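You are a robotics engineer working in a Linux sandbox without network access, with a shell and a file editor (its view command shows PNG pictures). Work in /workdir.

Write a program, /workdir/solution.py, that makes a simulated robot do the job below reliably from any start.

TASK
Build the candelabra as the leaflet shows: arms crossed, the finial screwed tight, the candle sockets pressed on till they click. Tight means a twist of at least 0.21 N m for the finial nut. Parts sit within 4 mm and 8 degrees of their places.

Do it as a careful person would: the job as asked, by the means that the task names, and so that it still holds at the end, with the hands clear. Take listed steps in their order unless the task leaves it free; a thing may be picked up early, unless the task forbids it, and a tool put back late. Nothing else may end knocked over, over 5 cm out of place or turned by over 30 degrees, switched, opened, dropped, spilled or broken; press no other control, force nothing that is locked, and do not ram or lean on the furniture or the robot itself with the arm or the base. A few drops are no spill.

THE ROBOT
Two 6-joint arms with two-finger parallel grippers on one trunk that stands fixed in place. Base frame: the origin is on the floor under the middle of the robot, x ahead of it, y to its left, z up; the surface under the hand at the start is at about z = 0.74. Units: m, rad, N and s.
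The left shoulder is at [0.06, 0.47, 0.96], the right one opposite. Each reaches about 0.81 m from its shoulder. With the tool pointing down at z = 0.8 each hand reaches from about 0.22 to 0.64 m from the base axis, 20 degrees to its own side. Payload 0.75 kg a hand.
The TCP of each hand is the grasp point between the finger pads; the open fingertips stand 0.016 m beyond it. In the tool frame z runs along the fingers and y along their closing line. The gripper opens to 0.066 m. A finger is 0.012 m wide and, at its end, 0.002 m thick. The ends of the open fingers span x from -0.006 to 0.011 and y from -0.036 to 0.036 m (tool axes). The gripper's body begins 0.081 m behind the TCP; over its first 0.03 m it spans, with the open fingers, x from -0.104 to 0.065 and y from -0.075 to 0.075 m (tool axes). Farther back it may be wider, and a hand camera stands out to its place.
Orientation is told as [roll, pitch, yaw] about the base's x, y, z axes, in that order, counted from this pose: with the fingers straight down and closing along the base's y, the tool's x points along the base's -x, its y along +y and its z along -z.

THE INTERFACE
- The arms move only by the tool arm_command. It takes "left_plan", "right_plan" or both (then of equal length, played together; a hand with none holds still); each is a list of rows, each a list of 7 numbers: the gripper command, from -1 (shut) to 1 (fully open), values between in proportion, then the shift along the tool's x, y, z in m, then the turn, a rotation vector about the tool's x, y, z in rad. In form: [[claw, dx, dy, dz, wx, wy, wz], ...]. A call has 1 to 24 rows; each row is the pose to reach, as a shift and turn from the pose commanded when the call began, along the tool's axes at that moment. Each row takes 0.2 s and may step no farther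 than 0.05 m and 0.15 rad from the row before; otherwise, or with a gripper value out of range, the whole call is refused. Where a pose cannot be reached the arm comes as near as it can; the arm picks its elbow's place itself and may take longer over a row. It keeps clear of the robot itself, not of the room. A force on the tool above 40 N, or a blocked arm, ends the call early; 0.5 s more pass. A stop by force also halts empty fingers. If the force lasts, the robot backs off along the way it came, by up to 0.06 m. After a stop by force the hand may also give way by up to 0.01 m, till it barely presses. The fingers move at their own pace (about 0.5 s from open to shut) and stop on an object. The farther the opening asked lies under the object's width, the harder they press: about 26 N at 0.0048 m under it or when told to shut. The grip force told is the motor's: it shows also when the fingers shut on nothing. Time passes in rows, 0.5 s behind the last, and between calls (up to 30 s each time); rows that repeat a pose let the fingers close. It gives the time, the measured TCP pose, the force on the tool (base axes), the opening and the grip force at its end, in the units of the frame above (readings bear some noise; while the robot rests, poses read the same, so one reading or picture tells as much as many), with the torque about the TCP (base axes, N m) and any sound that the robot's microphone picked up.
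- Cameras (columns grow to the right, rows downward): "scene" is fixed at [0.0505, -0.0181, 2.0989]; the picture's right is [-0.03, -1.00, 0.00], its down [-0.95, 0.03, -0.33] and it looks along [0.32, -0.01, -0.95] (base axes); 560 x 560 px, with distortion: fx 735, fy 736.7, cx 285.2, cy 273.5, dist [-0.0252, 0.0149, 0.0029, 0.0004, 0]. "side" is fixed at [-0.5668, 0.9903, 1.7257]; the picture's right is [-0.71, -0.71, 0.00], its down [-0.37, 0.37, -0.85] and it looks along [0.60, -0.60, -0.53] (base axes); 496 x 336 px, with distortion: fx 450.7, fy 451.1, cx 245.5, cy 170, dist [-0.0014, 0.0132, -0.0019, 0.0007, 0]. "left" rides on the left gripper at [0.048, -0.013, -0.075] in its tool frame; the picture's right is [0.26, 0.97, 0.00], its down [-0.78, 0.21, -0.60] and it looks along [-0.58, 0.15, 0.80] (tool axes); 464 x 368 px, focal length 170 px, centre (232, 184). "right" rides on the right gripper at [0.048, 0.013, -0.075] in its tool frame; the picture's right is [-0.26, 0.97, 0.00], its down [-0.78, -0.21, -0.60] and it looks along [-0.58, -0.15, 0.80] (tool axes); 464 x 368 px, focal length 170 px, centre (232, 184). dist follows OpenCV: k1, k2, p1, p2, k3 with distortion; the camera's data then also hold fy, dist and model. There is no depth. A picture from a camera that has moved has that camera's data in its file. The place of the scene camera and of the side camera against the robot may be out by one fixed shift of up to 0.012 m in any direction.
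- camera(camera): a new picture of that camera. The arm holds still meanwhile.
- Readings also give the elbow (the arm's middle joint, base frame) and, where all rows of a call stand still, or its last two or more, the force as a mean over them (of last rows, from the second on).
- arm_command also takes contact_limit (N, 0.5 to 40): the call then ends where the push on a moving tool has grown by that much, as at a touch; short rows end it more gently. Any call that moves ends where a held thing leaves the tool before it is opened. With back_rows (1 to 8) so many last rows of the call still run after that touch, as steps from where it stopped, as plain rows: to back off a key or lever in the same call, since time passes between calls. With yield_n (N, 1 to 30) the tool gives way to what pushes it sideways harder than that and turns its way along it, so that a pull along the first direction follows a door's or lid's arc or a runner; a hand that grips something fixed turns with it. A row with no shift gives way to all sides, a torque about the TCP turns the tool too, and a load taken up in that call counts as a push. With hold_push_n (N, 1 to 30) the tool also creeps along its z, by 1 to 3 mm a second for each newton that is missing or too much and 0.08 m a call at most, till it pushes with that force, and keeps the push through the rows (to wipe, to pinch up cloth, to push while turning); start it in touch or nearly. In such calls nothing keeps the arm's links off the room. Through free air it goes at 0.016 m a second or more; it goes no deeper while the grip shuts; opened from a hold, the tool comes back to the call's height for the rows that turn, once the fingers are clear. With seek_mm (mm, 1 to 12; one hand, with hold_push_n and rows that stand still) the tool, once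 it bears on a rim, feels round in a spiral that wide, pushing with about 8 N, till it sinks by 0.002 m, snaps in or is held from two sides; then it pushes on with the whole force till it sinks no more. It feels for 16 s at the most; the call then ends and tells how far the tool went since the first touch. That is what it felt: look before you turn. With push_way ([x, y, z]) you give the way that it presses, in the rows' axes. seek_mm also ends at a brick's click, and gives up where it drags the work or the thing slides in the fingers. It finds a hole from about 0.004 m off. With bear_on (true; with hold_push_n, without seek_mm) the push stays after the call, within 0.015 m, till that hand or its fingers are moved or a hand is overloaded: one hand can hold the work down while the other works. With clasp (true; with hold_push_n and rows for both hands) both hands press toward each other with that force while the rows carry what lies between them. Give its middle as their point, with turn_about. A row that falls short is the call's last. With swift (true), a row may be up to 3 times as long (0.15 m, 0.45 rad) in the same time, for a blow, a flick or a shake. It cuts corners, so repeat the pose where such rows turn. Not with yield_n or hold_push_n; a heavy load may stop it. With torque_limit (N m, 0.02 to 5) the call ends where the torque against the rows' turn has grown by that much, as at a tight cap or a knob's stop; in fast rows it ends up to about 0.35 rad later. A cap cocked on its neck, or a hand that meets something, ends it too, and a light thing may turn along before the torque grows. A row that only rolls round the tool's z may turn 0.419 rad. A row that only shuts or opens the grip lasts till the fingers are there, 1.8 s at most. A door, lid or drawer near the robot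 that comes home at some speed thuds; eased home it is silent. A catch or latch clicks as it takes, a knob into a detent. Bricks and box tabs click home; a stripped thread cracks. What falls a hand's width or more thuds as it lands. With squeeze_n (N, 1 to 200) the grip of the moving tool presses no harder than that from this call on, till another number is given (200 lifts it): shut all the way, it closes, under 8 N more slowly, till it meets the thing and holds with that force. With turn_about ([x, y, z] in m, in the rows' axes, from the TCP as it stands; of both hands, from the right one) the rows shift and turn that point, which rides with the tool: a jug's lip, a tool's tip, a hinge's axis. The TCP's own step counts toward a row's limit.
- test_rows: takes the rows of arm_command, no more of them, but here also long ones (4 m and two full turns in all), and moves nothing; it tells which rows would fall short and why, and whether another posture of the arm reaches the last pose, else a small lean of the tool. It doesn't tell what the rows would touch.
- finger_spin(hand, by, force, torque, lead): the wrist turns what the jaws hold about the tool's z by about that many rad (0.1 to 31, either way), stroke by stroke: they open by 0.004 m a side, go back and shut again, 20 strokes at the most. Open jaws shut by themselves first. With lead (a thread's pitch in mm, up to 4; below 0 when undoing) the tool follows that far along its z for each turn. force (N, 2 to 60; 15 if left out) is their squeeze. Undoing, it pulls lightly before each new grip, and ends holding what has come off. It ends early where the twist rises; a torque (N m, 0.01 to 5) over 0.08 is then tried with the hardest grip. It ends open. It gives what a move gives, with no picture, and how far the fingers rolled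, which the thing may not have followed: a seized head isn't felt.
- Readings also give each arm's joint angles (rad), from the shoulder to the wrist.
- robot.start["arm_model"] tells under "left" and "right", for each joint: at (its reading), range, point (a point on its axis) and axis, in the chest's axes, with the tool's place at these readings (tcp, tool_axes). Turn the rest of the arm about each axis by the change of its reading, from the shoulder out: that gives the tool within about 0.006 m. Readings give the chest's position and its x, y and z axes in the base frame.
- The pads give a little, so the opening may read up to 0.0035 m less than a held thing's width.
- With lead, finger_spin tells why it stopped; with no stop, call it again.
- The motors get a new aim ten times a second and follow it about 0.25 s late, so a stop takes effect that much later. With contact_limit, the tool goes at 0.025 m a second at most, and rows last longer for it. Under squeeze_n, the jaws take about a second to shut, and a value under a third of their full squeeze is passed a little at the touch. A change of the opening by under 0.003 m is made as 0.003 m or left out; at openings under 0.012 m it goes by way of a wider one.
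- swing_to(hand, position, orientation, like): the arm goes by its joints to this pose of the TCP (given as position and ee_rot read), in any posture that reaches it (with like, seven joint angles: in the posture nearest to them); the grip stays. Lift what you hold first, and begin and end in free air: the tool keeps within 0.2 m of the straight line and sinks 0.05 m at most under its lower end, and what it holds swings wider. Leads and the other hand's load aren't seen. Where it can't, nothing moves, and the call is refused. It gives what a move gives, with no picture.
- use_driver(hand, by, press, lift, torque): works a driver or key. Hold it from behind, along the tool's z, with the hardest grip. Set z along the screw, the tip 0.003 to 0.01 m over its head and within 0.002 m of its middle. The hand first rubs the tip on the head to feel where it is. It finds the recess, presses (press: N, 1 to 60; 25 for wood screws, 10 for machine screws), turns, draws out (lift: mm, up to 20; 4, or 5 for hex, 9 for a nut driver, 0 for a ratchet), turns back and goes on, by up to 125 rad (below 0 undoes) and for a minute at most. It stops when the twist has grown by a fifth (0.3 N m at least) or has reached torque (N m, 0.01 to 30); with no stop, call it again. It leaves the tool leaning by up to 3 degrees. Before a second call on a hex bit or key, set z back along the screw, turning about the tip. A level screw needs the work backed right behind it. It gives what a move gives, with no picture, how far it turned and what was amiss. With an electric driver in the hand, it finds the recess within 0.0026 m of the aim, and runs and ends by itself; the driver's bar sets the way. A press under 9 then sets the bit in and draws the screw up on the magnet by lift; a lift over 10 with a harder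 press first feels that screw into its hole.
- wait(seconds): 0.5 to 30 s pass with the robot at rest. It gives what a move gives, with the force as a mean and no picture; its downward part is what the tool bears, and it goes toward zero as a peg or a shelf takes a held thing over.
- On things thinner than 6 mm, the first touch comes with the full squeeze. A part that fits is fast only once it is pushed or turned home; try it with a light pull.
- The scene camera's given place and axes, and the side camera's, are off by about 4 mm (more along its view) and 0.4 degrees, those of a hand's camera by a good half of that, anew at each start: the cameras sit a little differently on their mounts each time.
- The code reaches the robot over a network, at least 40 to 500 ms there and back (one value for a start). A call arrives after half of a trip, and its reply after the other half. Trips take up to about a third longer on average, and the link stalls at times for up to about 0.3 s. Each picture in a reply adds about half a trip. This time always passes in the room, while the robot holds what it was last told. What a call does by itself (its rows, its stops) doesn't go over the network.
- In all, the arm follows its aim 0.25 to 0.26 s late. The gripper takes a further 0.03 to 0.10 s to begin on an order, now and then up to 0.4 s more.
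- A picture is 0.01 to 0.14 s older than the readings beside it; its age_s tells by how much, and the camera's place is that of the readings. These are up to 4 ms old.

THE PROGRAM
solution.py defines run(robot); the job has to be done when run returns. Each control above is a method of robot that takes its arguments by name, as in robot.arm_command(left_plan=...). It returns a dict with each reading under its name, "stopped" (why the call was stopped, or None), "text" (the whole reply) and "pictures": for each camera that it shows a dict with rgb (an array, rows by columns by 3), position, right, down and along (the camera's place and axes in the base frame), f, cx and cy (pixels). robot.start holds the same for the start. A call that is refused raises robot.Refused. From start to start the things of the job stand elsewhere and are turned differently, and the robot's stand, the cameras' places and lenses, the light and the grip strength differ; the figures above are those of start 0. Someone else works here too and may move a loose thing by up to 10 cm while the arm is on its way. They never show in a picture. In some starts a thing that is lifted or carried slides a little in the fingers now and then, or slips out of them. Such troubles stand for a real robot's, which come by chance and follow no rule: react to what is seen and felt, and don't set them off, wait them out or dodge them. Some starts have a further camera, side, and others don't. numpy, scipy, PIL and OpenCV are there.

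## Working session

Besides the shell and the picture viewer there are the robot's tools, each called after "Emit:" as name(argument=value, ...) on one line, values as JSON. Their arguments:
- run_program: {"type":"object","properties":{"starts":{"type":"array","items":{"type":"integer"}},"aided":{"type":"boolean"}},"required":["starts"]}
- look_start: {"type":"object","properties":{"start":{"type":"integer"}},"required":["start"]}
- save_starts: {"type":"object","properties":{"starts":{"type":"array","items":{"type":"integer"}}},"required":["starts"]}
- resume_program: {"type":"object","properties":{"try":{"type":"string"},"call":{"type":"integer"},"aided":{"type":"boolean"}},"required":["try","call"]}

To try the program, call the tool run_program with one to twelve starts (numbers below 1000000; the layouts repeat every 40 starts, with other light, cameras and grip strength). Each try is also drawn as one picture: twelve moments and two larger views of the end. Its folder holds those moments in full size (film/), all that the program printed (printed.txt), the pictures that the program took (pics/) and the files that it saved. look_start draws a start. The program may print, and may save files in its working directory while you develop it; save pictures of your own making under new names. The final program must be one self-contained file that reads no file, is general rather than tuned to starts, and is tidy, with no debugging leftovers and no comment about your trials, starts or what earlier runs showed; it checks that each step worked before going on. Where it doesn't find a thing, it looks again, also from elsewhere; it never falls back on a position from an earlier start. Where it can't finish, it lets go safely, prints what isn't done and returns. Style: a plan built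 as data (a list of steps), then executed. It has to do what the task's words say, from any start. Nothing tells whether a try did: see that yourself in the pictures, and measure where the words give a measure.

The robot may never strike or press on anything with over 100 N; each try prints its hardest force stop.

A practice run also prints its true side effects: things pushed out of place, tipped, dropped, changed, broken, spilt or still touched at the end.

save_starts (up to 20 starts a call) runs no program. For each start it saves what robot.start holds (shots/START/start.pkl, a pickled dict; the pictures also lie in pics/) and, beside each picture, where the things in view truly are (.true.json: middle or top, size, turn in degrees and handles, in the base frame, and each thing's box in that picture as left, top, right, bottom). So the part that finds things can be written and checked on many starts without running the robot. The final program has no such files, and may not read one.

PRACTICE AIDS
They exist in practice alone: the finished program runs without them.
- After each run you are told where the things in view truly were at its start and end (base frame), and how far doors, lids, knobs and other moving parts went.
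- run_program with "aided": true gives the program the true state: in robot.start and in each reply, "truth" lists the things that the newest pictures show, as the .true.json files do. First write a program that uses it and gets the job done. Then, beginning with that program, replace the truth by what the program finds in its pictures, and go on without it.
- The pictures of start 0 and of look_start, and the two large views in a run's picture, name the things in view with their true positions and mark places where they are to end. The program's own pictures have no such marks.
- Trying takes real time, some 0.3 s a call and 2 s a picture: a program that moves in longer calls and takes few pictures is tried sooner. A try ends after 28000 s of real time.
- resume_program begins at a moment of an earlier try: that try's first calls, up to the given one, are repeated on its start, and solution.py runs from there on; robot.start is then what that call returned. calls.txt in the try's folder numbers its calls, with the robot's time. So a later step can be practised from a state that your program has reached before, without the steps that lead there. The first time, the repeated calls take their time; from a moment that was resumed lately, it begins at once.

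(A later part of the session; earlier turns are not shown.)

```bash
cd /workdir && ls && wc -l src/*.py && cat src/a_base.py src/c_arm.py
```

```text
an1.py
an2.py
an3.py
an4.py
an5.py
dev
ed.py
exp1.py
fitk.py
kin.py
lay.py
mf.py
mk.py
mos.py
mv.py
off.py
pics
rect.py
runs
sfm.py
shots
show.py
solution.py
src
st.py
start0
stats.py
t.py
t1.py
t2.py
t3.py
t4.py
t5.py
t_cal.py
t_det.py
t_e.py
t_f.py
t_plan.py
t_rim.py
t_rim2.py
truecam.py
v
   70 src/a_base.py
  438 src/b_vision.py
  312 src/c_arm.py
  386 src/d_bench.py
  172 src/e_hands.py
  394 src/f_job.py
   68 src/g_run.py
 1840 total
"""Build the candelabra of the leaflet with two arms.

The parts are found in the scene camera's picture and then serve as landmarks to calibrate both arms and
their cameras. The job itself is the list PLAN, which is worked off step by step; every step is checked.
"""
import collections
import contextlib
import functools
import itertools

import cv2
import numpy as np
from scipy.optimize import least_squares, linear_sum_assignment
from scipy.spatial.transform import Rotation

TABLE = 0.74
UP = np.array([0.0, 0.0, 1.0])
DOWNWARD = np.diag([-1.0, 1.0, -1.0])


class Failed(Exception):
    """A step did not work; it may be tried again."""


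# ---------------------------------------------------------------- geometry

def turn(vector):
    return cv2.Rodrigues(np.asarray(vector, float))[0]


def turn_of(matrix):
    return Rotation.from_matrix(matrix).as_rotvec()


def rz(angle):
    c, s = np.cos(angle), np.sin(angle)
    return np.array([[c, -s, 0], [s, c, 0], [0, 0, 1]])


def ry(angle):
    c, s = np.cos(angle), np.sin(angle)
    return np.array([[c, 0, s], [0, 1, 0], [-s, 0, c]])


def wrap(angle, period=2 * np.pi):
    return (angle + period / 2) % period - period / 2


def level(angle):
    """The horizontal unit vector at this angle."""
    return np.array([np.cos(angle), np.sin(angle), 0.0])


def bearing(vector):
    return np.arctan2(vector[1], vector[0])


def apart(a, b):
    """The horizontal distance between two points."""
    return np.hypot(a[0] - b[0], a[1] - b[1])


def attitude(heading, lean=0.0):
    """Tool axes: fingers down, then leaned forward along the heading; they close across it."""
    return rz(heading) @ ry(-lean) @ DOWNWARD


def ramp(value, low, high):
    return np.clip((value - low) / (high - low), 0, 1)



# ---------------------------------------------------------------- the arms

UPPER_ARM, FOREARM, HAND, BEND = 0.30585, 0.3, 0.19975, 0.196
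LOWEST = np.array([-2.6, -1.7, 0.5, -2.9, 0.27, -2.98])
HIGHEST = np.array([2.6, 1.205, 2.95, 2.9, 2.13, 2.98])
STIFFNESS = np.array([250, 300, 250, 70, 70, 15])
WIDEST = 0.066
TOUCH = 4.0  # the upward force that tells a touch from the joints' friction
SHOULDER_JOINT, ROLL_JOINT = np.eye(6)[1], np.eye(6)[5]
SWING, DYING = np.array([0.008, 0, 0.016, 0.012, 0.012, 0.008]), (1, -0.75, 0.58, -0.42, 0.3, -0.15, 0)

# Sections of a finger (z, x from, x to, thickness) and the boxes of the gripper's body (x, y, z ranges).
FINGER = np.array([(-0.078, -0.028, 0.028, 0.027), (-0.05, -0.028, 0.028, 0.027), (-0.01, -0.0135, 0.016, 0.012),
                   (0.016, -0.004, 0.008, 0.002)])
BODY = [((-0.025, 0.025), (-0.077, 0.077), (-0.102, -0.078)), ((0.025, 0.065), (-0.028, 0.028), (-0.102, -0.081)),
        ((-0.12, -0.04), (-0.026, 0.026), (-0.14, -0.093)), ((-0.04, 0.04), (-0.04, 0.04), (-0.22, -0.102))]


def finger_points(width, side, heights):
    points = []
    for z in heights:
        front, back, thickness = (np.interp(z, FINGER[:, 0], FINGER[:, k]) for k in (1, 2, 3))
        points += [(x, side * (width / 2 + y), z) for x in np.linspace(front, back, 4) for y in (0, thickness)]
    return np.array(points)


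@functools.cache
def hand_points(width):
    """Points on the surface of the gripper, in its own axes."""
    points = [finger_points(width, side, (0.016, 0.008, 0, -0.01, -0.022, -0.036, -0.05, -0.064)) for side in (-1, 1)]
    for box in BODY:
        grid = np.array(list(itertools.product(*(np.linspace(a, b, int((b - a) / 0.022) + 2) for a, b in box))))
        points.append(grid[np.isclose(grid[:, :, None], box).any(axis=(1, 2))])
    return np.vstack(points)


class Arm:
    """One arm. `q` holds its joint angles as read, `aim` those last commanded, `p` and `R` its true tool pose."""
    SPREAD = np.array([0.02, 0.01, 0.01] + [0.05] * 3 + [0.003] * 3 + [0.004] * 3)

    def __init__(self, robot, name):
        self.robot, self.name = robot, name
        self.side = 1 if name == 'left' else -1
        self.shoulder = np.array([0.06, 0.47 * self.side, 0.96])
        self.error = np.zeros(12)  # of the six joints, then of the camera's place and axes
        self.lag = np.array([[-3, 4, 1, -4, -3, -3], [3, 29, 20, 4, 3, 3]]) / 1000  # while rising, while falling
        self.opening, self.held = WIDEST, None
        self.balks = []  # postures in which the present step has failed
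        self.read(robot.start)
        self.aim = self.q - self.lag.mean(axis=0)
        lens = View(robot.start['pictures'][name])
        self.mount = self.R.T @ (lens.c - self.p), self.R.T @ lens.R
        self.rest = self.inverse(np.array([0.04, 0.73 * self.side, 1.05]), attitude(1.6 * self.side))

    def chain(self, q):
        """Elbow, tool place and tool axes at these joint angles."""
        elbow = self.shoulder + UPPER_ARM * (rz(q[0]) @ ry(q[1] + BEND))[:, 2]
        forearm = rz(q[0]) @ ry(q[1] + q[2])
        R = forearm @ rz(q[3]) @ ry(q[4]) @ rz(q[5])
        return elbow, elbow + FOREARM * forearm[:, 2] + HAND * R[:, 2], R

    def inverse(self, p, R):
        wrist = p - HAND * R[:, 2] - self.shoulder
        cosine = (wrist @ wrist - UPPER_ARM ** 2 - FOREARM ** 2) / (2 * UPPER_ARM * FOREARM)
        fold = np.arccos(np.clip(cosine, -1, 1))
        pitch = np.arctan2(np.hypot(*wrist[:2]), wrist[2]) - np.arctan2(FOREARM * np.sin(fold),
                                                                        UPPER_ARM + FOREARM * np.cos(fold))
        M = (rz(bearing(wrist)) @ ry(pitch + fold)).T @ R
        return np.array([bearing(wrist), pitch - BEND, fold + BEND, bearing(M[:, 2]),
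                         np.arccos(np.clip(M[2, 2], -1, 1)), np.arctan2(M[2, 1], -M[2, 0])])

    def pose(self, q):
        return self.chain(q + self.error[:6])[1:]

    def joints(self, p, R, slack=0.0):
        """The joint angles for a tool pose, or None if it is out of reach."""
        q = self.inverse(p, R) - self.error[:6]
        return q if np.all(q > LOWEST - slack) and np.all(q < HIGHEST + slack) else None

    def camera(self, q):
        p, R = self.pose(q)
        return p + R @ (self.mount[0] + self.error[6:9]), R @ turn(self.error[9:]) @ self.mount[1]

    def read(self, reply):
        self.reply, self.width = reply, reply[self.name + '_gripper_width']
        self.push, self.twist = reply[self.name + '_ft_force'][2], reply[self.name + '_wrist_torque'][2]
        axes = Rotation.from_euler('xyz', reply[self.name + '_ee_rot']).as_matrix() @ DOWNWARD
        self.q = self.inverse(np.array(reply[self.name + '_position']), axes)
        self.p, self.R = self.pose(self.q)

    def heard(self, *sounds):
        return any(sound in line for line in self.reply['text'].splitlines() if 'heard' in line for sound in sounds)

    def look(self):
        view = View(self.robot.camera(camera=self.name)['pictures'][self.name])
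        view.eye, view.q = self, self.q
        view.c, view.R = self.camera(self.q)
        view.hide_fingers([self.p + finger_points(self.width, side, (0.016, -0.06)) @ self.R.T for side in (-1, 1)])
        return view

    def rows_between(self, a, b):
        if np.allclose(a[:5], b[:5]):
            return int(abs(b[5] - a[5]) / 0.4) + 1
        poses = [self.chain(q) for q in np.linspace(a, b, 7)]
        return int(6 * max(max(np.linalg.norm(end - p) / 0.046, np.linalg.norm(turn_of(R.T @ axes)) / 0.14)
                           for (_, p, R), (_, end, axes) in zip(poses, poses[1:]))) + 1

    def send(self, aims, **options):
        """Command these joint angles one after the other."""
        steps = []
        for a, b in zip([self.aim, *aims], aims):
            count = self.rows_between(a, b)
            steps += [a + (b - a) * (k + 1) / count for k in range(count)]
        claw = float(np.clip(2 * self.opening / WIDEST - 1, -1, 1))
        for first in range(0, len(steps), 24):
            _, p0, R0 = self.chain(self.aim)
            rows = [[claw, *(R0.T @ (p - p0)).round(7).tolist(), *turn_of(R0.T @ R).round(7).tolist()]
                    for _, p, R in map(self.chain, steps[first:first + 24])]
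            self.read(self.robot.arm_command(**{self.name + '_plan': rows}, **options))
            self.aim = steps[first + len(rows) - 1]
            short = 'out of reach' in self.reply['text'] and 'squeeze_n' not in options
            if short or self.reply['stopped']:
                self.aim = self.q - self.lag.mean(axis=0)
                if 'torque_limit' in options:
                    return
                raise Failed(self.reply['stopped'] or f'the {self.name} arm fell short of its goal')

    def follow(self, path):
        """Pass through these joint angles; each command leads by the lag that friction gives the joint."""
        aims, lag = [], self.q - self.aim
        for before, q in zip([self.q, *path], path):
            lag = np.where(q - before > 3e-4, self.lag[0], np.where(q - before < -3e-4, self.lag[1], lag))
            aims.append(q - lag)
        self.send(aims)

    def straight(self, p, R, step=0.03):
        """The joint angles along the straight line to a tool pose; it ends with a short step."""
        shift, twist = p - self.p, turn_of(self.R.T @ R)
        count = int(max(np.linalg.norm(shift) / step, np.linalg.norm(twist) / (3.5 * step))) + 1
        path = [self.joints(self.p + shift * t, self.R @ turn(twist * t), 0.06)
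                for t in np.r_[1:count, count - 0.3, count] / count]
        if any(q is None for q in path) or np.abs(np.diff([self.q, *path], axis=0)).max() > 1:
            raise Failed(f'the {self.name} arm cannot go straight there')
        return path

    def line(self, p, R=None, step=0.03):
        self.follow(self.straight(p, self.R if R is None else R, step))

    def settle(self, p, R, tolerance=0.001):
        """Take up what friction has left of the way to a tool pose."""
        goal = self.straight(p, R)[-1]
        for _ in range(3):
            if np.linalg.norm(self.p - p) < tolerance or self.push > TOUCH:
                break
            left, lag = goal - self.q, self.q - self.aim
            lag = np.where(left > 0, np.minimum(self.lag[0], lag), np.maximum(self.lag[1], lag))
            self.send([np.where(abs(left) > np.array([1, 1.5, 2, 3, 3, 6]) / 1000, goal - lag, self.aim)])

    def holding(self, q=None):
        """The part in the hand, where it is at these joint angles."""
        p, R = self.pose(self.q if q is None else q)
        return self.held.moved(p + R @ self.held.p, R @ self.held.R)

    def hold(self, part):
        self.held = part.moved(self.R.T @ (part.p - self.p), self.R.T @ part.R)

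    def lowered(self, q, offset, z):
        """These joint angles with the shoulder turned so that the tool's point `offset` is at the height z."""
        for _ in range(3):
            p, R = self.pose(q)
            point = p + R @ offset
            q = q + SHOULDER_JOINT * (point[2] - z) / ((point - self.shoulder) @ level(q[0]))
        return q

    def poise(self, p, R, offset, height, tolerance):
        """Come to rest `height` above a tool pose, so that the shoulder alone will bring the tool's point `offset`
        down on its place. Dying swings leave each joint in the middle of its friction; the wrist does the rest."""
        goal, target = self.joints(p, R, 0.1), p + R @ offset
        if goal is None:
            raise Failed(f'the {self.name} arm does not reach the place')
        self.follow([self.lowered(goal, offset, target[2] + height + 0.004)])
        middle = self.lag.mean(axis=0)
        aim = self.lowered(goal, offset, target[2] + height) - np.r_[0, self.lag[0, 1], middle[2:]]
        self.send([aim + SWING * size for size in DYING])

        def landing(q):
            place, axes = self.pose(self.lowered(q, offset, target[2]))
            return (place + axes @ offset)[:2]

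        for tries in range(8):
            miss = target[:2] - landing(self.q)
            if np.linalg.norm(miss) < tolerance * (1 + 0.1 * tries):
                break
            slope = np.array([landing(self.q + 0.001 * joint) - landing(self.q) for joint in np.eye(6)[3:5]]).T / 0.001
            middle[3:5] += (self.q - self.aim - middle)[3:5] / (tries + 2)
            aim[3:5] = self.q[3:5] + np.linalg.solve(slope.T @ slope + 0.0004 * np.eye(2), slope.T @ miss) - middle[3:5]
            self.send([aim + SWING * [0, 0, 0, 1, 1, 0] * size for size in DYING])

    def sink(self, offset, z):
        """Lower the tool's point `offset` to the height z by the shoulder alone; gives the height it came to."""
        left = self.lowered(self.q, offset, z)[1] - self.lag[0, 1] - self.aim[1]
        count = int(abs(left) / 0.006) + 1
        self.send([self.aim + SHOULDER_JOINT * left * (k + 1) / count for k in range(count)])
        return (self.p + self.R @ offset)[2]

    def compliance(self, offset):
        """How far each joint's command has to lead for a newton of downward push at the tool's point `offset`."""
        heights = np.array([(p + R @ offset)[2] for p, R in map(self.pose, [self.q, *(self.q + 0.001 * np.eye(6))])])
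        return (heights[0] - heights[1:]) / 0.001 / STIFFNESS

    def grip(self, opening, squeeze=200):
        self.opening = opening
        self.send([self.aim], squeeze_n=squeeze)

    def reset(self, q):
        """Go to these joint angles by the robot's own means, so that the commanded pose is known exactly."""
        _, p, R = self.chain(q)
        angles = Rotation.from_matrix(R @ DOWNWARD).as_euler('xyz')
        like = np.insert(q * [-self.side, 1, 1, -self.side, 1, -self.side], 2, 0)
        self.read(self.robot.swing_to(hand=self.name, position=p.tolist(), orientation=angles.tolist(),
                                      like=like.tolist()))
        self.aim = q


class Overhead:
    """The scene camera."""
    SPREAD = np.array([0.01] * 3 + [0.008] * 3)

    def __init__(self, robot):
        self.robot, self.error = robot, np.zeros(6)
        self.given = View(robot.start['pictures']['scene'])

    def camera(self, _):
        return self.given.c + self.error[:3], turn(self.error[3:]) @ self.given.R

    def look(self):
        view = View(self.robot.camera(camera='scene')['pictures']['scene'])
        view.eye, view.q = self, None
        view.c, view.R = self.camera(None)
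        return view


# ---------------------------------------------------------------- calibration

def in_sight(part, view):
    """Whether the view shows the part near enough, from above and clear of the fingers."""
    ray = part.at(0, 0.015) - view.c
    distance = np.linalg.norm(ray)
    return (distance / view.f < 0.0024 and -ray[2] > 0.55 * distance
            and view.sample(view.free, view.project(part.outline(view)[0])[None]).mean() > 0.8)


def align(view, parts):
    """Turn an uncalibrated view until the parts lie on what it shows."""
    colours = cv2.GaussianBlur(view.colours() * view.free[..., None], (0, 0), 1.2)
    turns = Rotation.from_rotvec(list(itertools.product(np.arange(-0.14, 0.141, 0.0175), repeat=3))).as_matrix()
    u, v = np.random.default_rng(0).uniform(-0.12, 0.12, (2, 60000))
    merit = 0
    for part in parts:
        if np.linalg.norm(part.p - view.c) < 0.45 and part.upright:
            score = 1
            for tone, height, region in part.shape['zones']:
                inside = np.flatnonzero(region(u, v))[:16]
                local = (part.p + np.c_[u[inside], v[inside], 0 * inside + height] @ part.R.T - view.c) @ view.R @ turns
                pixels = local[..., :2] / np.maximum(local[..., 2:], 0.01) * view.f + view.middle
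                score = score * view.sample(colours[..., tone], pixels).mean(axis=1)
            merit = merit + score
    view.R = view.R @ turns[np.argmax(merit)]


def sightings(view, parts, reach):
    """(view, part, height, pixel) for each part that the view shows well: where its middle lies in the picture."""
    found = []
    for part in parts:
        if part.kind != 'rack' and part.upright and in_sight(part, view):
            twin = part.moved(part.p)
            if fit([twin], [view], sliding(twin, reach / 1.8 * np.linalg.norm(part.p - view.c) / view.f)) > 0.5:
                height = twin.outline(view)[0][:, 2].mean() - twin.p[2]
                found.append((view, part, height, view.project(twin.at(0, height))))
    return found


def calibrate(eyes, views, sights):
    """Adjust the errors of arms and cameras, and the parts' places, until all sightings agree."""
    parts = list({id(part): part for _, part, _, _ in sights}.values())
    places = np.array([part.p for part in parts])
    index = np.array([parts.index(part) for _, part, _, _ in sights])
    rows = np.array([views.index(view) for view, _, _, _ in sights])
    lifted = places[index] + np.outer([height for _, _, height, _ in sights], UP)
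    pixels = np.array([(pixel - view.middle) / view.f for view, _, _, pixel in sights])
    focal = np.array([[view.f] for view, _, _, _ in sights])
    cuts = np.cumsum([len(eye.error) for eye in eyes])

    def misfit(x):
        *errors, shifts = np.split(x, cuts)
        for eye, error in zip(eyes, errors):
            eye.error = error * eye.SPREAD
        for view in views:
            view.c, view.R = view.eye.camera(view.q)
        shifts = np.c_[shifts.reshape(-1, 2), np.zeros(len(parts))] * 0.02
        for part, place in zip(parts, places + shifts):
            part.p = place
        local = np.einsum('ni,nij->nj', lifted + shifts[index] - np.array([view.c for view in views])[rows],
                          np.array([view.R for view in views])[rows])
        return np.r_[((local[:, :2] / local[:, 2:] - pixels) * focal / 0.45).ravel(), x]

    x = np.r_[np.concatenate([eye.error / eye.SPREAD for eye in eyes]), np.zeros(2 * len(parts))]
    for scale in (6.0, 2.0):
        x = least_squares(misfit, x, loss='cauchy', f_scale=scale, max_nfev=15).x
    return np.linalg.norm(misfit(x)[:2 * len(sights)].reshape(-1, 2), axis=1) * 0.45
```

```bash
cd /workdir && cat src/b_vision.py
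```

```text
# ---------------------------------------------------------------- the parts

def annulus(inner, outer, *centres):
    return lambda u, v: np.any([abs(np.hypot(u - c, v) - (inner + outer) / 2) <= (outer - inner) / 2
                                for c in centres or (0,)], axis=0)


def strips(u0, u1, v0, v1):
    return lambda u, v: (abs(u) >= u0) & (abs(u) <= u1) & (abs(v) >= v0) & (abs(v) <= v1)


def rectangle(u, v, z):
    corners = [(u, v, z), (-u, v, z), (-u, -v, z), (u, -v, z)]
    return list(zip(corners, corners[1:] + corners[:1]))


def solid(*circles, sides=28, x=0.0):
    """The corners of the convex solid that these circles (radius, height) span."""
    angles = (np.arange(sides) + 0.5) * 2 * np.pi / sides
    return np.vstack([np.c_[x + r * np.cos(angles), r * np.sin(angles), z + 0 * angles] for r, z in circles])


PIN, FLANGE, PIN_TOP, CUP = 0.095, 0.031, 0.047, 0.034
COLLAR, SQUARE_TOP, ROD_TOP = 0.034, 0.154, 0.169
WITHIN_REACH = (0.14, -0.66), (0.8, 0.62)
CANDLE_HOLES = (-0.078, -0.026, 0.026, 0.078)
MAT, GREY, PURPLE, PINK, WARM, BRIGHT, DIM, SOLID = range(8)

# Each kind of part, upright with its origin under its middle:
#   rims   circles (radius, height, offset along x) and
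#   lines  straight edges that show from above,
#   hulls  convex solids whose outlines show,
#   close  those whose outlines show only in the hand,
#   zones  what a map from above shows at a height round it (tone, height, region),
#   body   upright cylinders (offset along x, radius, height) that enclose it,
#   grip   its width between the fingers, the height at which they hold it and how far beyond the TCP that is,
#   leans  how far the hand may lean for that, if not as it likes,
#   period the turn after which it looks the same, if it is not round,
#   rough  how far its facets stray from a round outline.
# One that may fall over also has
#   tilts  the angles at which it comes to rest,
#   sides  the solids and
#   soles  the circles underneath that show then, and
#   fallen its zones when it lies on its side.
BEAD = dict(hulls=[solid((0.0117, 0.028), (0.018, 0.019), (0.018, 0.009))], rims=[(0.006, 0.028, 0)], rough=0.0005,
            body=[(0, 0.019, 0.028)], grip=(0.037, 0.014, 0.008), tilts=(0.96, np.pi / 2), soles=[(0.006, 0, 0)],
            sides=[solid((0.0117, 0.028), (0.018, 0.019), (0.018, 0.009), (0.0117, 0))])
GEM = solid((0.012, 0.0135), (0.0144, 0.02), (0.0144, 0.029), (0.0015, 0.044))
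SOCKET = solid((0.011, 0), (0.0135, 0.016), (0.0135, CUP))
KINDS = {
    'foot': dict(rims=[(0.07, 0.014, 0), (0.03, 0.023, 0)], grip=(0.009, 0.058, 0.005), leans=(0.75, 0.85, 0.95),
                 body=[(0, 0.07, 0.014), (0, 0.03, 0.024), (0, 0.014, COLLAR)],
                 zones=[(GREY, 0.012, annulus(0, 0.064)), (BRIGHT, 0.012, annulus(0.02, 0.06)),
                        (MAT, 0.008, annulus(0.076, 0.083))]),
    'rod': dict(hulls=[solid((0.0053, COLLAR), (0.0053, SQUARE_TOP - 0.001), sides=4),
                       solid((0.0025, SQUARE_TOP + 0.004), (0.0025, ROD_TOP), sides=12)], body=[(0, 0.005, ROD_TOP)]),
    'rack': dict(lines=rectangle(0.105, 0.0275, 0.025), period=np.pi,
                 body=[(x, 0.0275, 0.025) for x in np.linspace(-0.088, 0.088, 11)],
                 zones=[(WARM, 0.025, strips(0, 0.1, 0, 0.022)), (MAT, 0.02, strips(0, 0.1, 0.035, 0.042)),
                        (MAT, 0.02, strips(0.112, 0.12, 0, 0.025))]),
    'arm': dict(rims=[(0.0145, 0.014, 0), (0.011, FLANGE, -PIN), (0.011, FLANGE, PIN)],
                hulls=[solid((0.0035, FLANGE + 0.003), (0.0035, PIN_TOP), sides=12, x=x) for x in (-PIN, PIN)],
                lines=rectangle(0.004, 0.004, 0.014) + [((0.016 * s, y, 0.011), (0.062 * s, y, 0.011))
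                                                        for s in (-1, 1) for y in (-0.006, 0.006)],
                period=np.pi, grip=(0.029, 0.009, 0.009), leans=(0, 0.15, 0.3, 0.45),
                body=[(0, 0.0145, 0.014)] + [(x * s, r, h) for s in (-1, 1) for x, r, h in (
                    (0.022, 0.007, 0.012), (0.034, 0.007, 0.012), (0.046, 0.007, 0.012), (0.058, 0.007, 0.012),
                    (0.07, 0.007, 0.016), (0.08, 0.007, 0.024), (PIN, 0.011, FLANGE), (PIN, 0.004, PIN_TOP))],
                zones=[(GREY, 0.011, strips(0, 0.066, 0, 0.004)), (MAT, 0.011, strips(0.022, 0.07, 0.011, 0.016)),
                       (GREY, 0.014, annulus(0.007, 0.012)), (GREY, FLANGE, annulus(0, 0.009, -PIN, PIN))]),
    'pin': dict(rims=[(0.011, 0, 0)], hulls=[solid((0.0035, 0.003), (0.0035, PIN_TOP - FLANGE), sides=12)],
                body=[(0, 0.0035, PIN_TOP - FLANGE)]),
    'purple bead': dict(BEAD, zones=[(PURPLE, 0.018, annulus(0.011, 0.016)), (MAT, 0.016, annulus(0.024, 0.028))]),
    'pink bead': dict(BEAD, zones=[(PINK, 0.018, annulus(0.011, 0.016)), (MAT, 0.016, annulus(0.024, 0.028))]),
    'finial': dict(hulls=[GEM], sides=[np.vstack([GEM, solid((0.011, 0))])], tilts=(np.pi / 2,),
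                   body=[(0, 0.015, 0.044)], grip=(0.028, 0.0245, 0.005), leans=(0,), rough=0.0006,
                   zones=[(PINK, 0.026, annulus(0, 0.011)), (MAT, 0.024, annulus(0.02, 0.024))],
                   soles=[(0.011, 0, 0), (0.0025, 0, 0)],
                   fallen=[(PINK, 0.018, annulus(0, 0.01, -0.004)), (GREY, 0.02, annulus(0, 0.006, 0.015)),
                           (MAT, 0.015, strips(0, 0.02, 0.02, 0.024))]),
    'spacer': dict(rims=[(0.0158, 0.013, 0), (0.006, 0.013, 0)], body=[(0, 0.016, 0.013)], grip=(0.03, 0.009, 0.009),
                   zones=[(GREY, 0.013, annulus(0.008, 0.013)), (BRIGHT, 0.013, annulus(0.008, 0.012)),
                          (DIM, 0.013, annulus(0, 0.003)), (MAT, 0.012, annulus(0.021, 0.025))]),
    'ring': dict(rims=[(0.0255, 0.014, 0), (0.0228, 0.014, 0), (0.004, 0.005, 0)], body=[(0, 0.026, 0.014)],
                 grip=(0.051, 0.009, 0.009),
                 zones=[(GREY, 0.008, annulus(0.008, 0.017)), (GREY, 0.012, annulus(0.018, 0.023)),
                        (MAT, 0.012, annulus(0.032, 0.037))], tilts=(np.pi,),
                 sides=[solid((0.0255, 0.014), (0.0255, 0.005), (0.014, 0))], soles=[(0.014, 0, 0), (0.004, 0, 0)]),
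    'socket': dict(rims=[(0.014, CUP, 0), (0.0108, CUP, 0)], body=[(0, 0.014, CUP)], grip=(0.027, 0.026, 0.006),
                   zones=[(GREY, CUP, annulus(0.009, 0.012)), (GREY, 0.03, annulus(0, 0.006)),
                          (MAT, CUP, annulus(0.018, 0.022))], tilts=(np.pi / 2, np.pi),
                   close=[SOCKET], sides=[SOCKET], soles=[(0.011, 0, 0), (0.0035, 0, 0)],
                   fallen=[(SOLID, 0.022, strips(0, 0.014, 0, 0.007)), (MAT, 0.015, strips(0, 0.018, 0.02, 0.024)),
                           (MAT, 0.015, strips(0.024, 0.028, 0, 0.012))]),
    'candle': dict(hulls=[solid((0.01, 0), (0.01, 0.089))], rims=[(0.01, 0.089, 0)], grip=(0.02, 0.066, 0.006),
                   body=[(0, 0.01, 0.089), (0, 0.004, 0.109)], tilts=(np.pi / 2,), soles=[(0.01, 0, 0)],
                   zones=[(SOLID, height, annulus(0, 0.007)) for height in (0.02, 0.055, 0.089)],
                   sides=[solid((0.01, 0), (0.01, 0.089)), solid((0.003, 0.094), (0.0035, 0.099), (0.0005, 0.109))],
                   fallen=[(SOLID, 0.015, strips(0, 0.042, 0, 0.006)), (MAT, 0.01, strips(0, 0.045, 0.015, 0.019)),
                           (MAT, 0.01, strips(0.052, 0.058, 0.007, 0.012))]),
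}


class Part:
    def __init__(self, kind, position, axes=None):
        self.kind, self.shape = kind, KINDS[kind]
        self.p = np.array(position, float)
        self.R = np.eye(3) if axes is None else axes

    @property
    def yaw(self):
        return bearing(self.R[:, 0])

    @property
    def upright(self):
        return self.R[2, 2] > 0.9

    def at(self, x=0.0, z=0.0):
        return self.p + self.R @ [x, 0, z]

    @property
    def middle(self):
        return self.at(0, self.shape['body'][0][2] / 2)

    def moved(self, position, axes=None):
        return Part(self.kind, position, self.R if axes is None else axes)

    def outline(self, view):
        """Points on the edges that the part shows in this view, and the edges' directions there."""
        points, along = [np.zeros((0, 3))], [np.zeros((0, 3))]
        eye = (view.c - self.p) @ self.R[:, 2]
        for radius, z, x in [rim for rim in self.shape.get('rims', ()) if eye > rim[1]] + \
                [rim for rim in self.shape.get('soles', ()) if eye < rim[1]]:
            angles = np.linspace(0, 2 * np.pi, int(12 + 1500 * radius), endpoint=False)
            c, s = np.cos(angles), np.sin(angles)
            points.append(np.c_[x + radius * c, radius * s, z + 0 * c])
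            along.append(np.c_[-s, c, 0 * c])
        lines = list(self.shape.get('lines', ()))
        close = self.shape.get('close', ()) if np.linalg.norm(view.c - self.p) < 0.135 else ()
        for cloud in self.shape.get('hulls' if self.upright else 'sides', close):
            pixels = np.float32(view.project(self.p + cloud @ self.R.T))
            corners = cloud[cv2.convexHull(pixels, returnPoints=False)[:, 0]]
            lines += zip(corners, np.roll(corners, 1, axis=0))
        for a, b in lines:
            step = np.subtract(b, a)
            count = int(np.linalg.norm(step) / 0.004) + 1
            points.append(a + np.outer((np.arange(count) + 0.5) / count, step))
            along.append(np.tile(step / np.linalg.norm(step), (count, 1)))
        return self.p + np.vstack(points) @ self.R.T, np.vstack(along) @ self.R.T


def resting(kind, place, axes):
    """A part that rests on the table with these axes and with its middle over this place."""
    part = Part(kind, np.zeros(3), axes)
    lowest = 0 if part.upright else (np.vstack(part.shape['sides']) @ axes[2]).min()
    return part.moved(np.r_[(place - part.middle)[:2], TABLE - lowest])


# ---------------------------------------------------------------- pictures

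class View:
    """A picture from a pinhole camera at c with the axes R; `free` marks where nothing of the robot is."""

    def __init__(self, picture):
        self.f, self.middle = picture['f'], np.array([picture['cx'], picture['cy']]) - 0.5
        self.c = np.array(picture['position'], float)
        self.R = Rotation.from_matrix(np.array([picture[k] for k in ('right', 'down', 'along')]).T).as_matrix()
        rgb = np.float32(picture['rgb'])
        self.free = np.ones(rgb.shape[:2], np.float32)
        if 'dist' in picture:
            def lens(fy):
                return np.array([[self.f, 0, self.middle[0]], [0, fy, self.middle[1]], [0, 0, 1]])
            rgb, self.free = (cv2.undistort(image, lens(picture['fy']), np.array(picture['dist'], float), None, lens(self.f))
                              for image in (rgb, self.free))
        self.rgb = cv2.GaussianBlur(rgb, (0, 0), 0.6)

    def project(self, points):
        local = (np.asarray(points) - self.c) @ self.R
        return local[..., :2] / np.maximum(local[..., 2:], 0.01) * self.f + self.middle

    def on_plane(self, pixel, z):
        ray = self.R @ np.r_[(np.asarray(pixel) - self.middle) / self.f, 1]
        return self.c + ray * (z - self.c[2]) / ray[2]

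    @staticmethod
    def sample(image, pixels):
        if not pixels.size:
            return np.zeros(pixels.shape[:-1] + image.shape[2:])
        return cv2.remap(image, np.float32(pixels[..., 0]), np.float32(pixels[..., 1]), cv2.INTER_LINEAR)

    def region(self, points):
        """The pixels within the outline of these points."""
        outline = cv2.convexHull(np.int32(np.clip(self.project(points), -4000, 4000)))
        return cv2.fillConvexPoly(np.zeros(self.free.shape, np.uint8), outline, 1)

    def hide(self, parts):
        for x, y, radius, bottom, top in cylinders(*parts):
            self.free[self.region(solid((radius + 0.003, bottom), (radius + 0.003, top)) + [x, y, 0]) > 0] = 0

    def hide_fingers(self, fingers):
        near = cv2.dilate(sum(map(self.region, fingers)), np.ones((25, 25)))
        light = self.rgb.max(axis=2)
        dark = np.uint8(near * (light < max(0.42 * np.median(light[near == 0]), 1.6 * np.median(light[near > 0]))))
        dark = cv2.morphologyEx(dark, cv2.MORPH_OPEN, np.ones((3, 3)))
        self.free[cv2.dilate(dark, np.ones((5, 5))) > 0] = 0

    def tones(self):
        """Green, blue and brightness of each pixel, as logarithms against those of the mat."""
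        red, green, blue = np.moveaxis(np.log(self.rgb + 10), 2, 0)
        tones = np.dstack([green - (red + blue) / 2, blue - red, (red + green + blue) / 3])
        mat = tones[(tones[..., 0] > 0.1) & (abs(tones[..., 1]) < 0.25)]
        return tones - np.float32(np.median(mat, axis=0) if len(mat) else (0.16, 0, 4.8))

    def colours(self):
        """How much each pixel looks like MAT, GREY, PURPLE, PINK, WARM, BRIGHT, DIM and anything SOLID."""
        green, blue, light = np.moveaxis(self.tones(), 2, 0)
        solid = ramp(np.hypot(green, blue / 2), 0.055, 0.115)
        gem = ramp(-green, 0.26, 0.36)
        warm = ramp(-blue, 0.18, 0.3) * (1 - gem)
        pink = gem * ramp(-blue, -0.1, 0.1)
        return np.float32(np.dstack([1 - solid, solid * (1 - gem) * (1 - warm), gem - pink, pink, warm,
                                     ramp(light, -0.3, 0.2), ramp(-light, -0.55, -0.1), solid]))


class Map:
    """What several views show on level planes over a rectangle of the table."""
    CELL = 0.002

    def __init__(self, views, low, high):
        self.x, self.y = (np.arange(low[k], high[k], self.CELL) for k in (0, 1))
        self.views = [(view, view.colours()) for view in views]
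        self.layers = {}

    def layer(self, height):
        if height not in self.layers:
            points = np.stack(np.broadcast_arrays(self.x[:, None], self.y[None, :], TABLE + height), axis=-1)
            total, weights = 0, 1e-6
            for view, colours in self.views:
                pixels, distance = view.project(points), np.linalg.norm(points - view.c, axis=-1)
                steep = ramp((view.c[2] - TABLE - height) / distance, 0.5, 0.9)
                weight = np.float32(view.sample(view.free, pixels) * steep ** 2 * (view.f / distance / 500) ** 2)[..., None]
                total = total + weight * np.dstack([view.sample(colours[..., k:k + 4], pixels) for k in (0, 4)])
                weights = weights + weight
            self.layers[height] = total / np.maximum(weights, 0.02)
        return self.layers[height]

    def score(self, zones, period=None):
        """For each cell: how well a part with these zones fits there (0 to 1), and its best yaw."""
        grid = np.arange(-64, 65) * self.CELL
        best, yaws = np.zeros((2, len(self.x), len(self.y)), np.float32)
        for yaw in np.arange(0, period, 0.07) if period else [0.0]:
            u, v, _ = np.moveaxis(np.stack(np.broadcast_arrays(grid[:, None], grid[None, :], 0), axis=-1) @ rz(yaw), 2, 0)
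            score = 1
            for tone, height, region in zones:
                kernel = np.float32(region(u, v))
                trim = 64 - np.abs(np.argwhere(kernel) - 64).max()
                kernel = kernel[trim:129 - trim, trim:129 - trim]
                score = score * cv2.filter2D(np.ascontiguousarray(self.layer(height)[..., tone]), -1,
                                             kernel / kernel.sum(), borderType=cv2.BORDER_CONSTANT)
            yaws[score > best] = yaw
            best = np.maximum(best, score)
        return cv2.GaussianBlur(best, (0, 0), 0.8), yaws

    def point(self, cell):
        return np.array([self.x[cell[0]], self.y[cell[1]], TABLE])

    def covered(self, part, margin):
        return np.any([np.hypot(self.x[:, None] - x, self.y[None, :] - y) < radius + margin
                       for x, y, radius, _, _ in cylinders(part)], axis=0)


def cylinders(*parts):
    """Upright cylinders (x, y, radius, bottom, top) that enclose the parts."""
    found = []
    for part in parts:
        for x, radius, height in part.shape['body']:
            if part.upright:
                found.append((*part.at(x)[:2], radius, part.p[2], part.p[2] + height))
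            else:
                found += [(*p[:2], radius, p[2] - radius, p[2] + radius)
                          for p in (part.at(x, z) for z in np.linspace(0.008, height - 0.008, 5))]
    return np.array(found).reshape(-1, 5)


def unhidden(points, eye, parts):
    """Which of the points are seen from the eye past these parts."""
    x, y, radius, bottom, top = cylinders(*parts).T[:, :, None]
    ray = eye - points
    first, last = (np.clip((z - points[:, 2]) / np.maximum(ray[:, 2], 1e-4), 0, 1) for z in (bottom, top))
    x, y = x - points[:, 0], y - points[:, 1]
    nearest = np.clip((x * ray[:, 0] + y * ray[:, 1]) / (ray[:, 0] ** 2 + ray[:, 1] ** 2), first, last)
    inside = np.hypot(x - nearest * ray[:, 0], y - nearest * ray[:, 1]) < radius + 0.001
    return ~np.any(inside & (last > first + 0.005), axis=0)


def edges(parts, view, others):
    """The points of the parts' edges that the view shows, and the edges' directions there."""
    found = []
    for part in parts:
        points, along = part.outline(view)
        seen = view.sample(view.free, view.project(points)[None])[0] > 0.99
        seen &= unhidden(points, view.c, [other for other in (*parts, *others) if other is not part])
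        found.append((points[seen], along[seen]))
    return [np.vstack(column) for column in zip(*found)]


def edge_profiles(parts, views, freedom, others, span):
    """For the points of the parts' edges: how many pixels each freedom moves them across the edge, the contrast at
    offsets of up to `span` pixels (by default as far as the freedom takes them), and how sharp they can be."""
    seen, rough = [], parts[0].shape.get('rough', 0.0003)
    for view in views:
        points, along = edges(parts, view, others)
        if len(points) >= 8:
            pixels = view.project(points)
            tangent = view.project(points + 1e-4 * along) - pixels
            tangent /= np.linalg.norm(tangent, axis=1, keepdims=True) + 1e-12
            normal = tangent[:, ::-1] * [1, -1]
            shifted = [view.project(points + 0.01 * (f[:3] + np.cross(f[3:], points - parts[0].p))) for f in freedom]
            seen.append((view, pixels, tangent, normal, ((np.array(shifted) - pixels) * normal).sum(axis=2).T / 0.01,
                         np.hypot(0.5, rough * view.f / np.linalg.norm(points - view.c, axis=1))))
    if not seen:
        return None
    slope, blur = (np.concatenate([entry[k] for entry in seen]) for k in (4, 5))
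    span = span or np.clip(np.ceil(1.6 * np.linalg.norm(slope, axis=1).max()), 2, 24)
    offsets, strengths = np.arange(-span - 1, span + 1.01, 0.5), []
    for view, pixels, tangent, normal, _, _ in seen:
        across = pixels[:, None] + offsets[None, :, None] * normal[:, None]
        profile = sum(view.sample(view.rgb, across + k * tangent[:, None]) for k in (-1, 0, 1)) / 3
        light = profile.mean(axis=2, keepdims=True)
        profile = light + 2.2 * (profile - light)
        strengths.append(np.linalg.norm(profile[:, 2:] - profile[:, :-2], axis=2) / (light.mean(axis=1) + 25))
    return slope, np.vstack(strengths), offsets[1:-1], blur


def fit(parts, views, freedom, others=()):
    """Move the parts as one along `freedom` (rows of a shift and a turn, each as large as it may be off) until their
    edges lie on those of the pictures. Gives the share of the edges that this confirms."""
    freedom, moved, support = np.array(freedom, float), 0, 0.0
    for span in (None, 2.0, 2.0, 1.5):
        profiles = edge_profiles(parts, views, freedom, others, span)
        if profiles is None:
            return 0.0
        slope, strength, offsets, blur = profiles
        rows = np.arange(len(slope))
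        if span is None:
            count = (61, 41, 17, 9, 5, 5)[len(freedom) - 1]
            guesses = np.array(list(itertools.product(np.linspace(-1.5, 1.5, count), repeat=len(freedom))))
            cells = np.rint((guesses @ slope.T - offsets[0]) / 0.5).astype(int) + 1
            merit = np.pad(strength / (strength + 0.15), ((0, 0), (1, 1)))[rows, np.clip(cells, 0, len(offsets) + 1)]
            step = guesses[np.argmax(merit.mean(axis=1) - 0.004 * (guesses ** 2).sum(axis=1))]
        else:
            inner = strength[:, 1:-1]
            peaks = inner * ((inner >= strength[:, :-2]) & (inner > strength[:, 2:]))
            k = np.argmax(peaks * np.exp(-(offsets[1:-1] / span) ** 2), axis=1) + 1
            before, peak, after = strength[rows, k - 1], peaks[rows, k - 1], strength[rows, k + 1]
            error = offsets[k] + 0.25 * (after - before) / np.maximum(2 * peak - before - after, 1e-6) * (peak > 0)
            trust, step = ramp(peak, 0.02, 0.12), np.zeros(len(freedom))
            for _ in range(4):
                weight = trust / (1 + ((error - slope @ step) / blur) ** 2) / 2
                step = np.linalg.solve(slope.T * weight @ slope + np.eye(len(freedom)),
                                       slope.T * weight @ error - moved)
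            support = np.mean(ramp(peak, 0.02, 0.06) * (abs(error - slope @ step) < 1.6 * blur))
        moved = moved + step
        pivot, shift, twist = parts[0].p, (step @ freedom)[:3], turn((step @ freedom)[3:])
        for part in parts:
            part.p, part.R = pivot + shift + twist @ (part.p - pivot), twist @ part.R
    return support


def shifts(*sizes):
    return [np.r_[size * axis, 0, 0, 0] for size, axis in zip(sizes, np.eye(3))]


def turning(axis, size, about=(0, 0, 0)):
    """The freedom to turn about an axis through the point `about`, counted from the part's origin."""
    return np.r_[np.cross(about, axis), axis] * size


def sliding(part, shift):
    """The freedom of a part that rests on the table."""
    freedom = shifts(shift, shift)
    if 'period' in part.shape:
        freedom.append(turning(UP, 12 * shift))
    elif abs(part.R[2, 2]) < 0.9:
        freedom.append(turning(UP, 2.5 * shift / part.shape['body'][0][2], part.middle - part.p))
    return freedom


def candidates(chart, kind, taken, count, lying):
    """The best places for a part of this kind, as (score, part), away from the parts `taken`."""
    shape, found = KINDS[kind], []
    score, yaws = chart.score(shape['fallen'], 2 * np.pi) if lying else chart.score(shape['zones'], shape.get('period'))
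    for part in taken:
        score[chart.covered(part, 0.008)] = 0
    for _ in range(count):
        cell = np.unravel_index(np.argmax(score), score.shape)
        part = resting(kind, chart.point(cell), rz(yaws[cell]) @ ry(-np.pi / 2 * lying))
        found.append((float(score[cell]), part))
        score[chart.covered(part, 0.008)] = 0
    return found


def identify(views, guess, others):
    """The pose in which a part near the guess agrees best with the views, as (support, part)."""
    rated = []
    for tilt in (0, *guess.shape.get('tilts', ())):
        for yaw in bearing(guess.R[:, 1]) - np.pi / 2 + np.arange(0, 6, np.pi / 6 if 0 < tilt < np.pi else 6):
            part = resting(guess.kind, guess.middle, rz(yaw) @ ry(-tilt))
            fit([part], views, sliding(part, 0.005), others)
            rated.append((fit([part], views, sliding(part, 0.0015), others), part))
    return max(rated, key=lambda entry: entry[0])


def detect(views, kinds, taken=()):
    """Find one part for each entry of `kinds`, lying as it comes in the kit, as far as the views show them."""
    chart, found, small = Map(views, *WITHIN_REACH), [], []
    for kind in KINDS:
        count = kinds.count(kind)
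        for score, part in candidates(chart, kind, [*taken, *found], count + 2, kind == 'finial') if count else ():
            if score > 0.2:
                part.score = score * fit([part], views, sliding(part, 0.002))
                small.append(part)
        if kind in ('foot', 'rack', 'arm'):
            found += sorted(small, key=lambda part: -part.score)[:count]
            small = []
    spots = []
    for part in small:
        spot = next((s for s in spots if apart(s[0].middle, part.middle) < 0.02), None)
        spots.append([part]) if spot is None else spot.append(part)
    wanted = [kind for kind in kinds if kind not in ('foot', 'rack', 'arm')]
    choice = [[max((p for p in spot if p.kind == kind), key=lambda p: p.score, default=None) for spot in spots]
              for kind in wanted]
    if spots and wanted:
        merit = [[part.score if part else 0 for part in row] for row in choice]
        found += [choice[i][j] for i, j in zip(*linear_sum_assignment(merit, maximize=True)) if choice[i][j]]
    return [part for part in found if part.score > 0.1]
```

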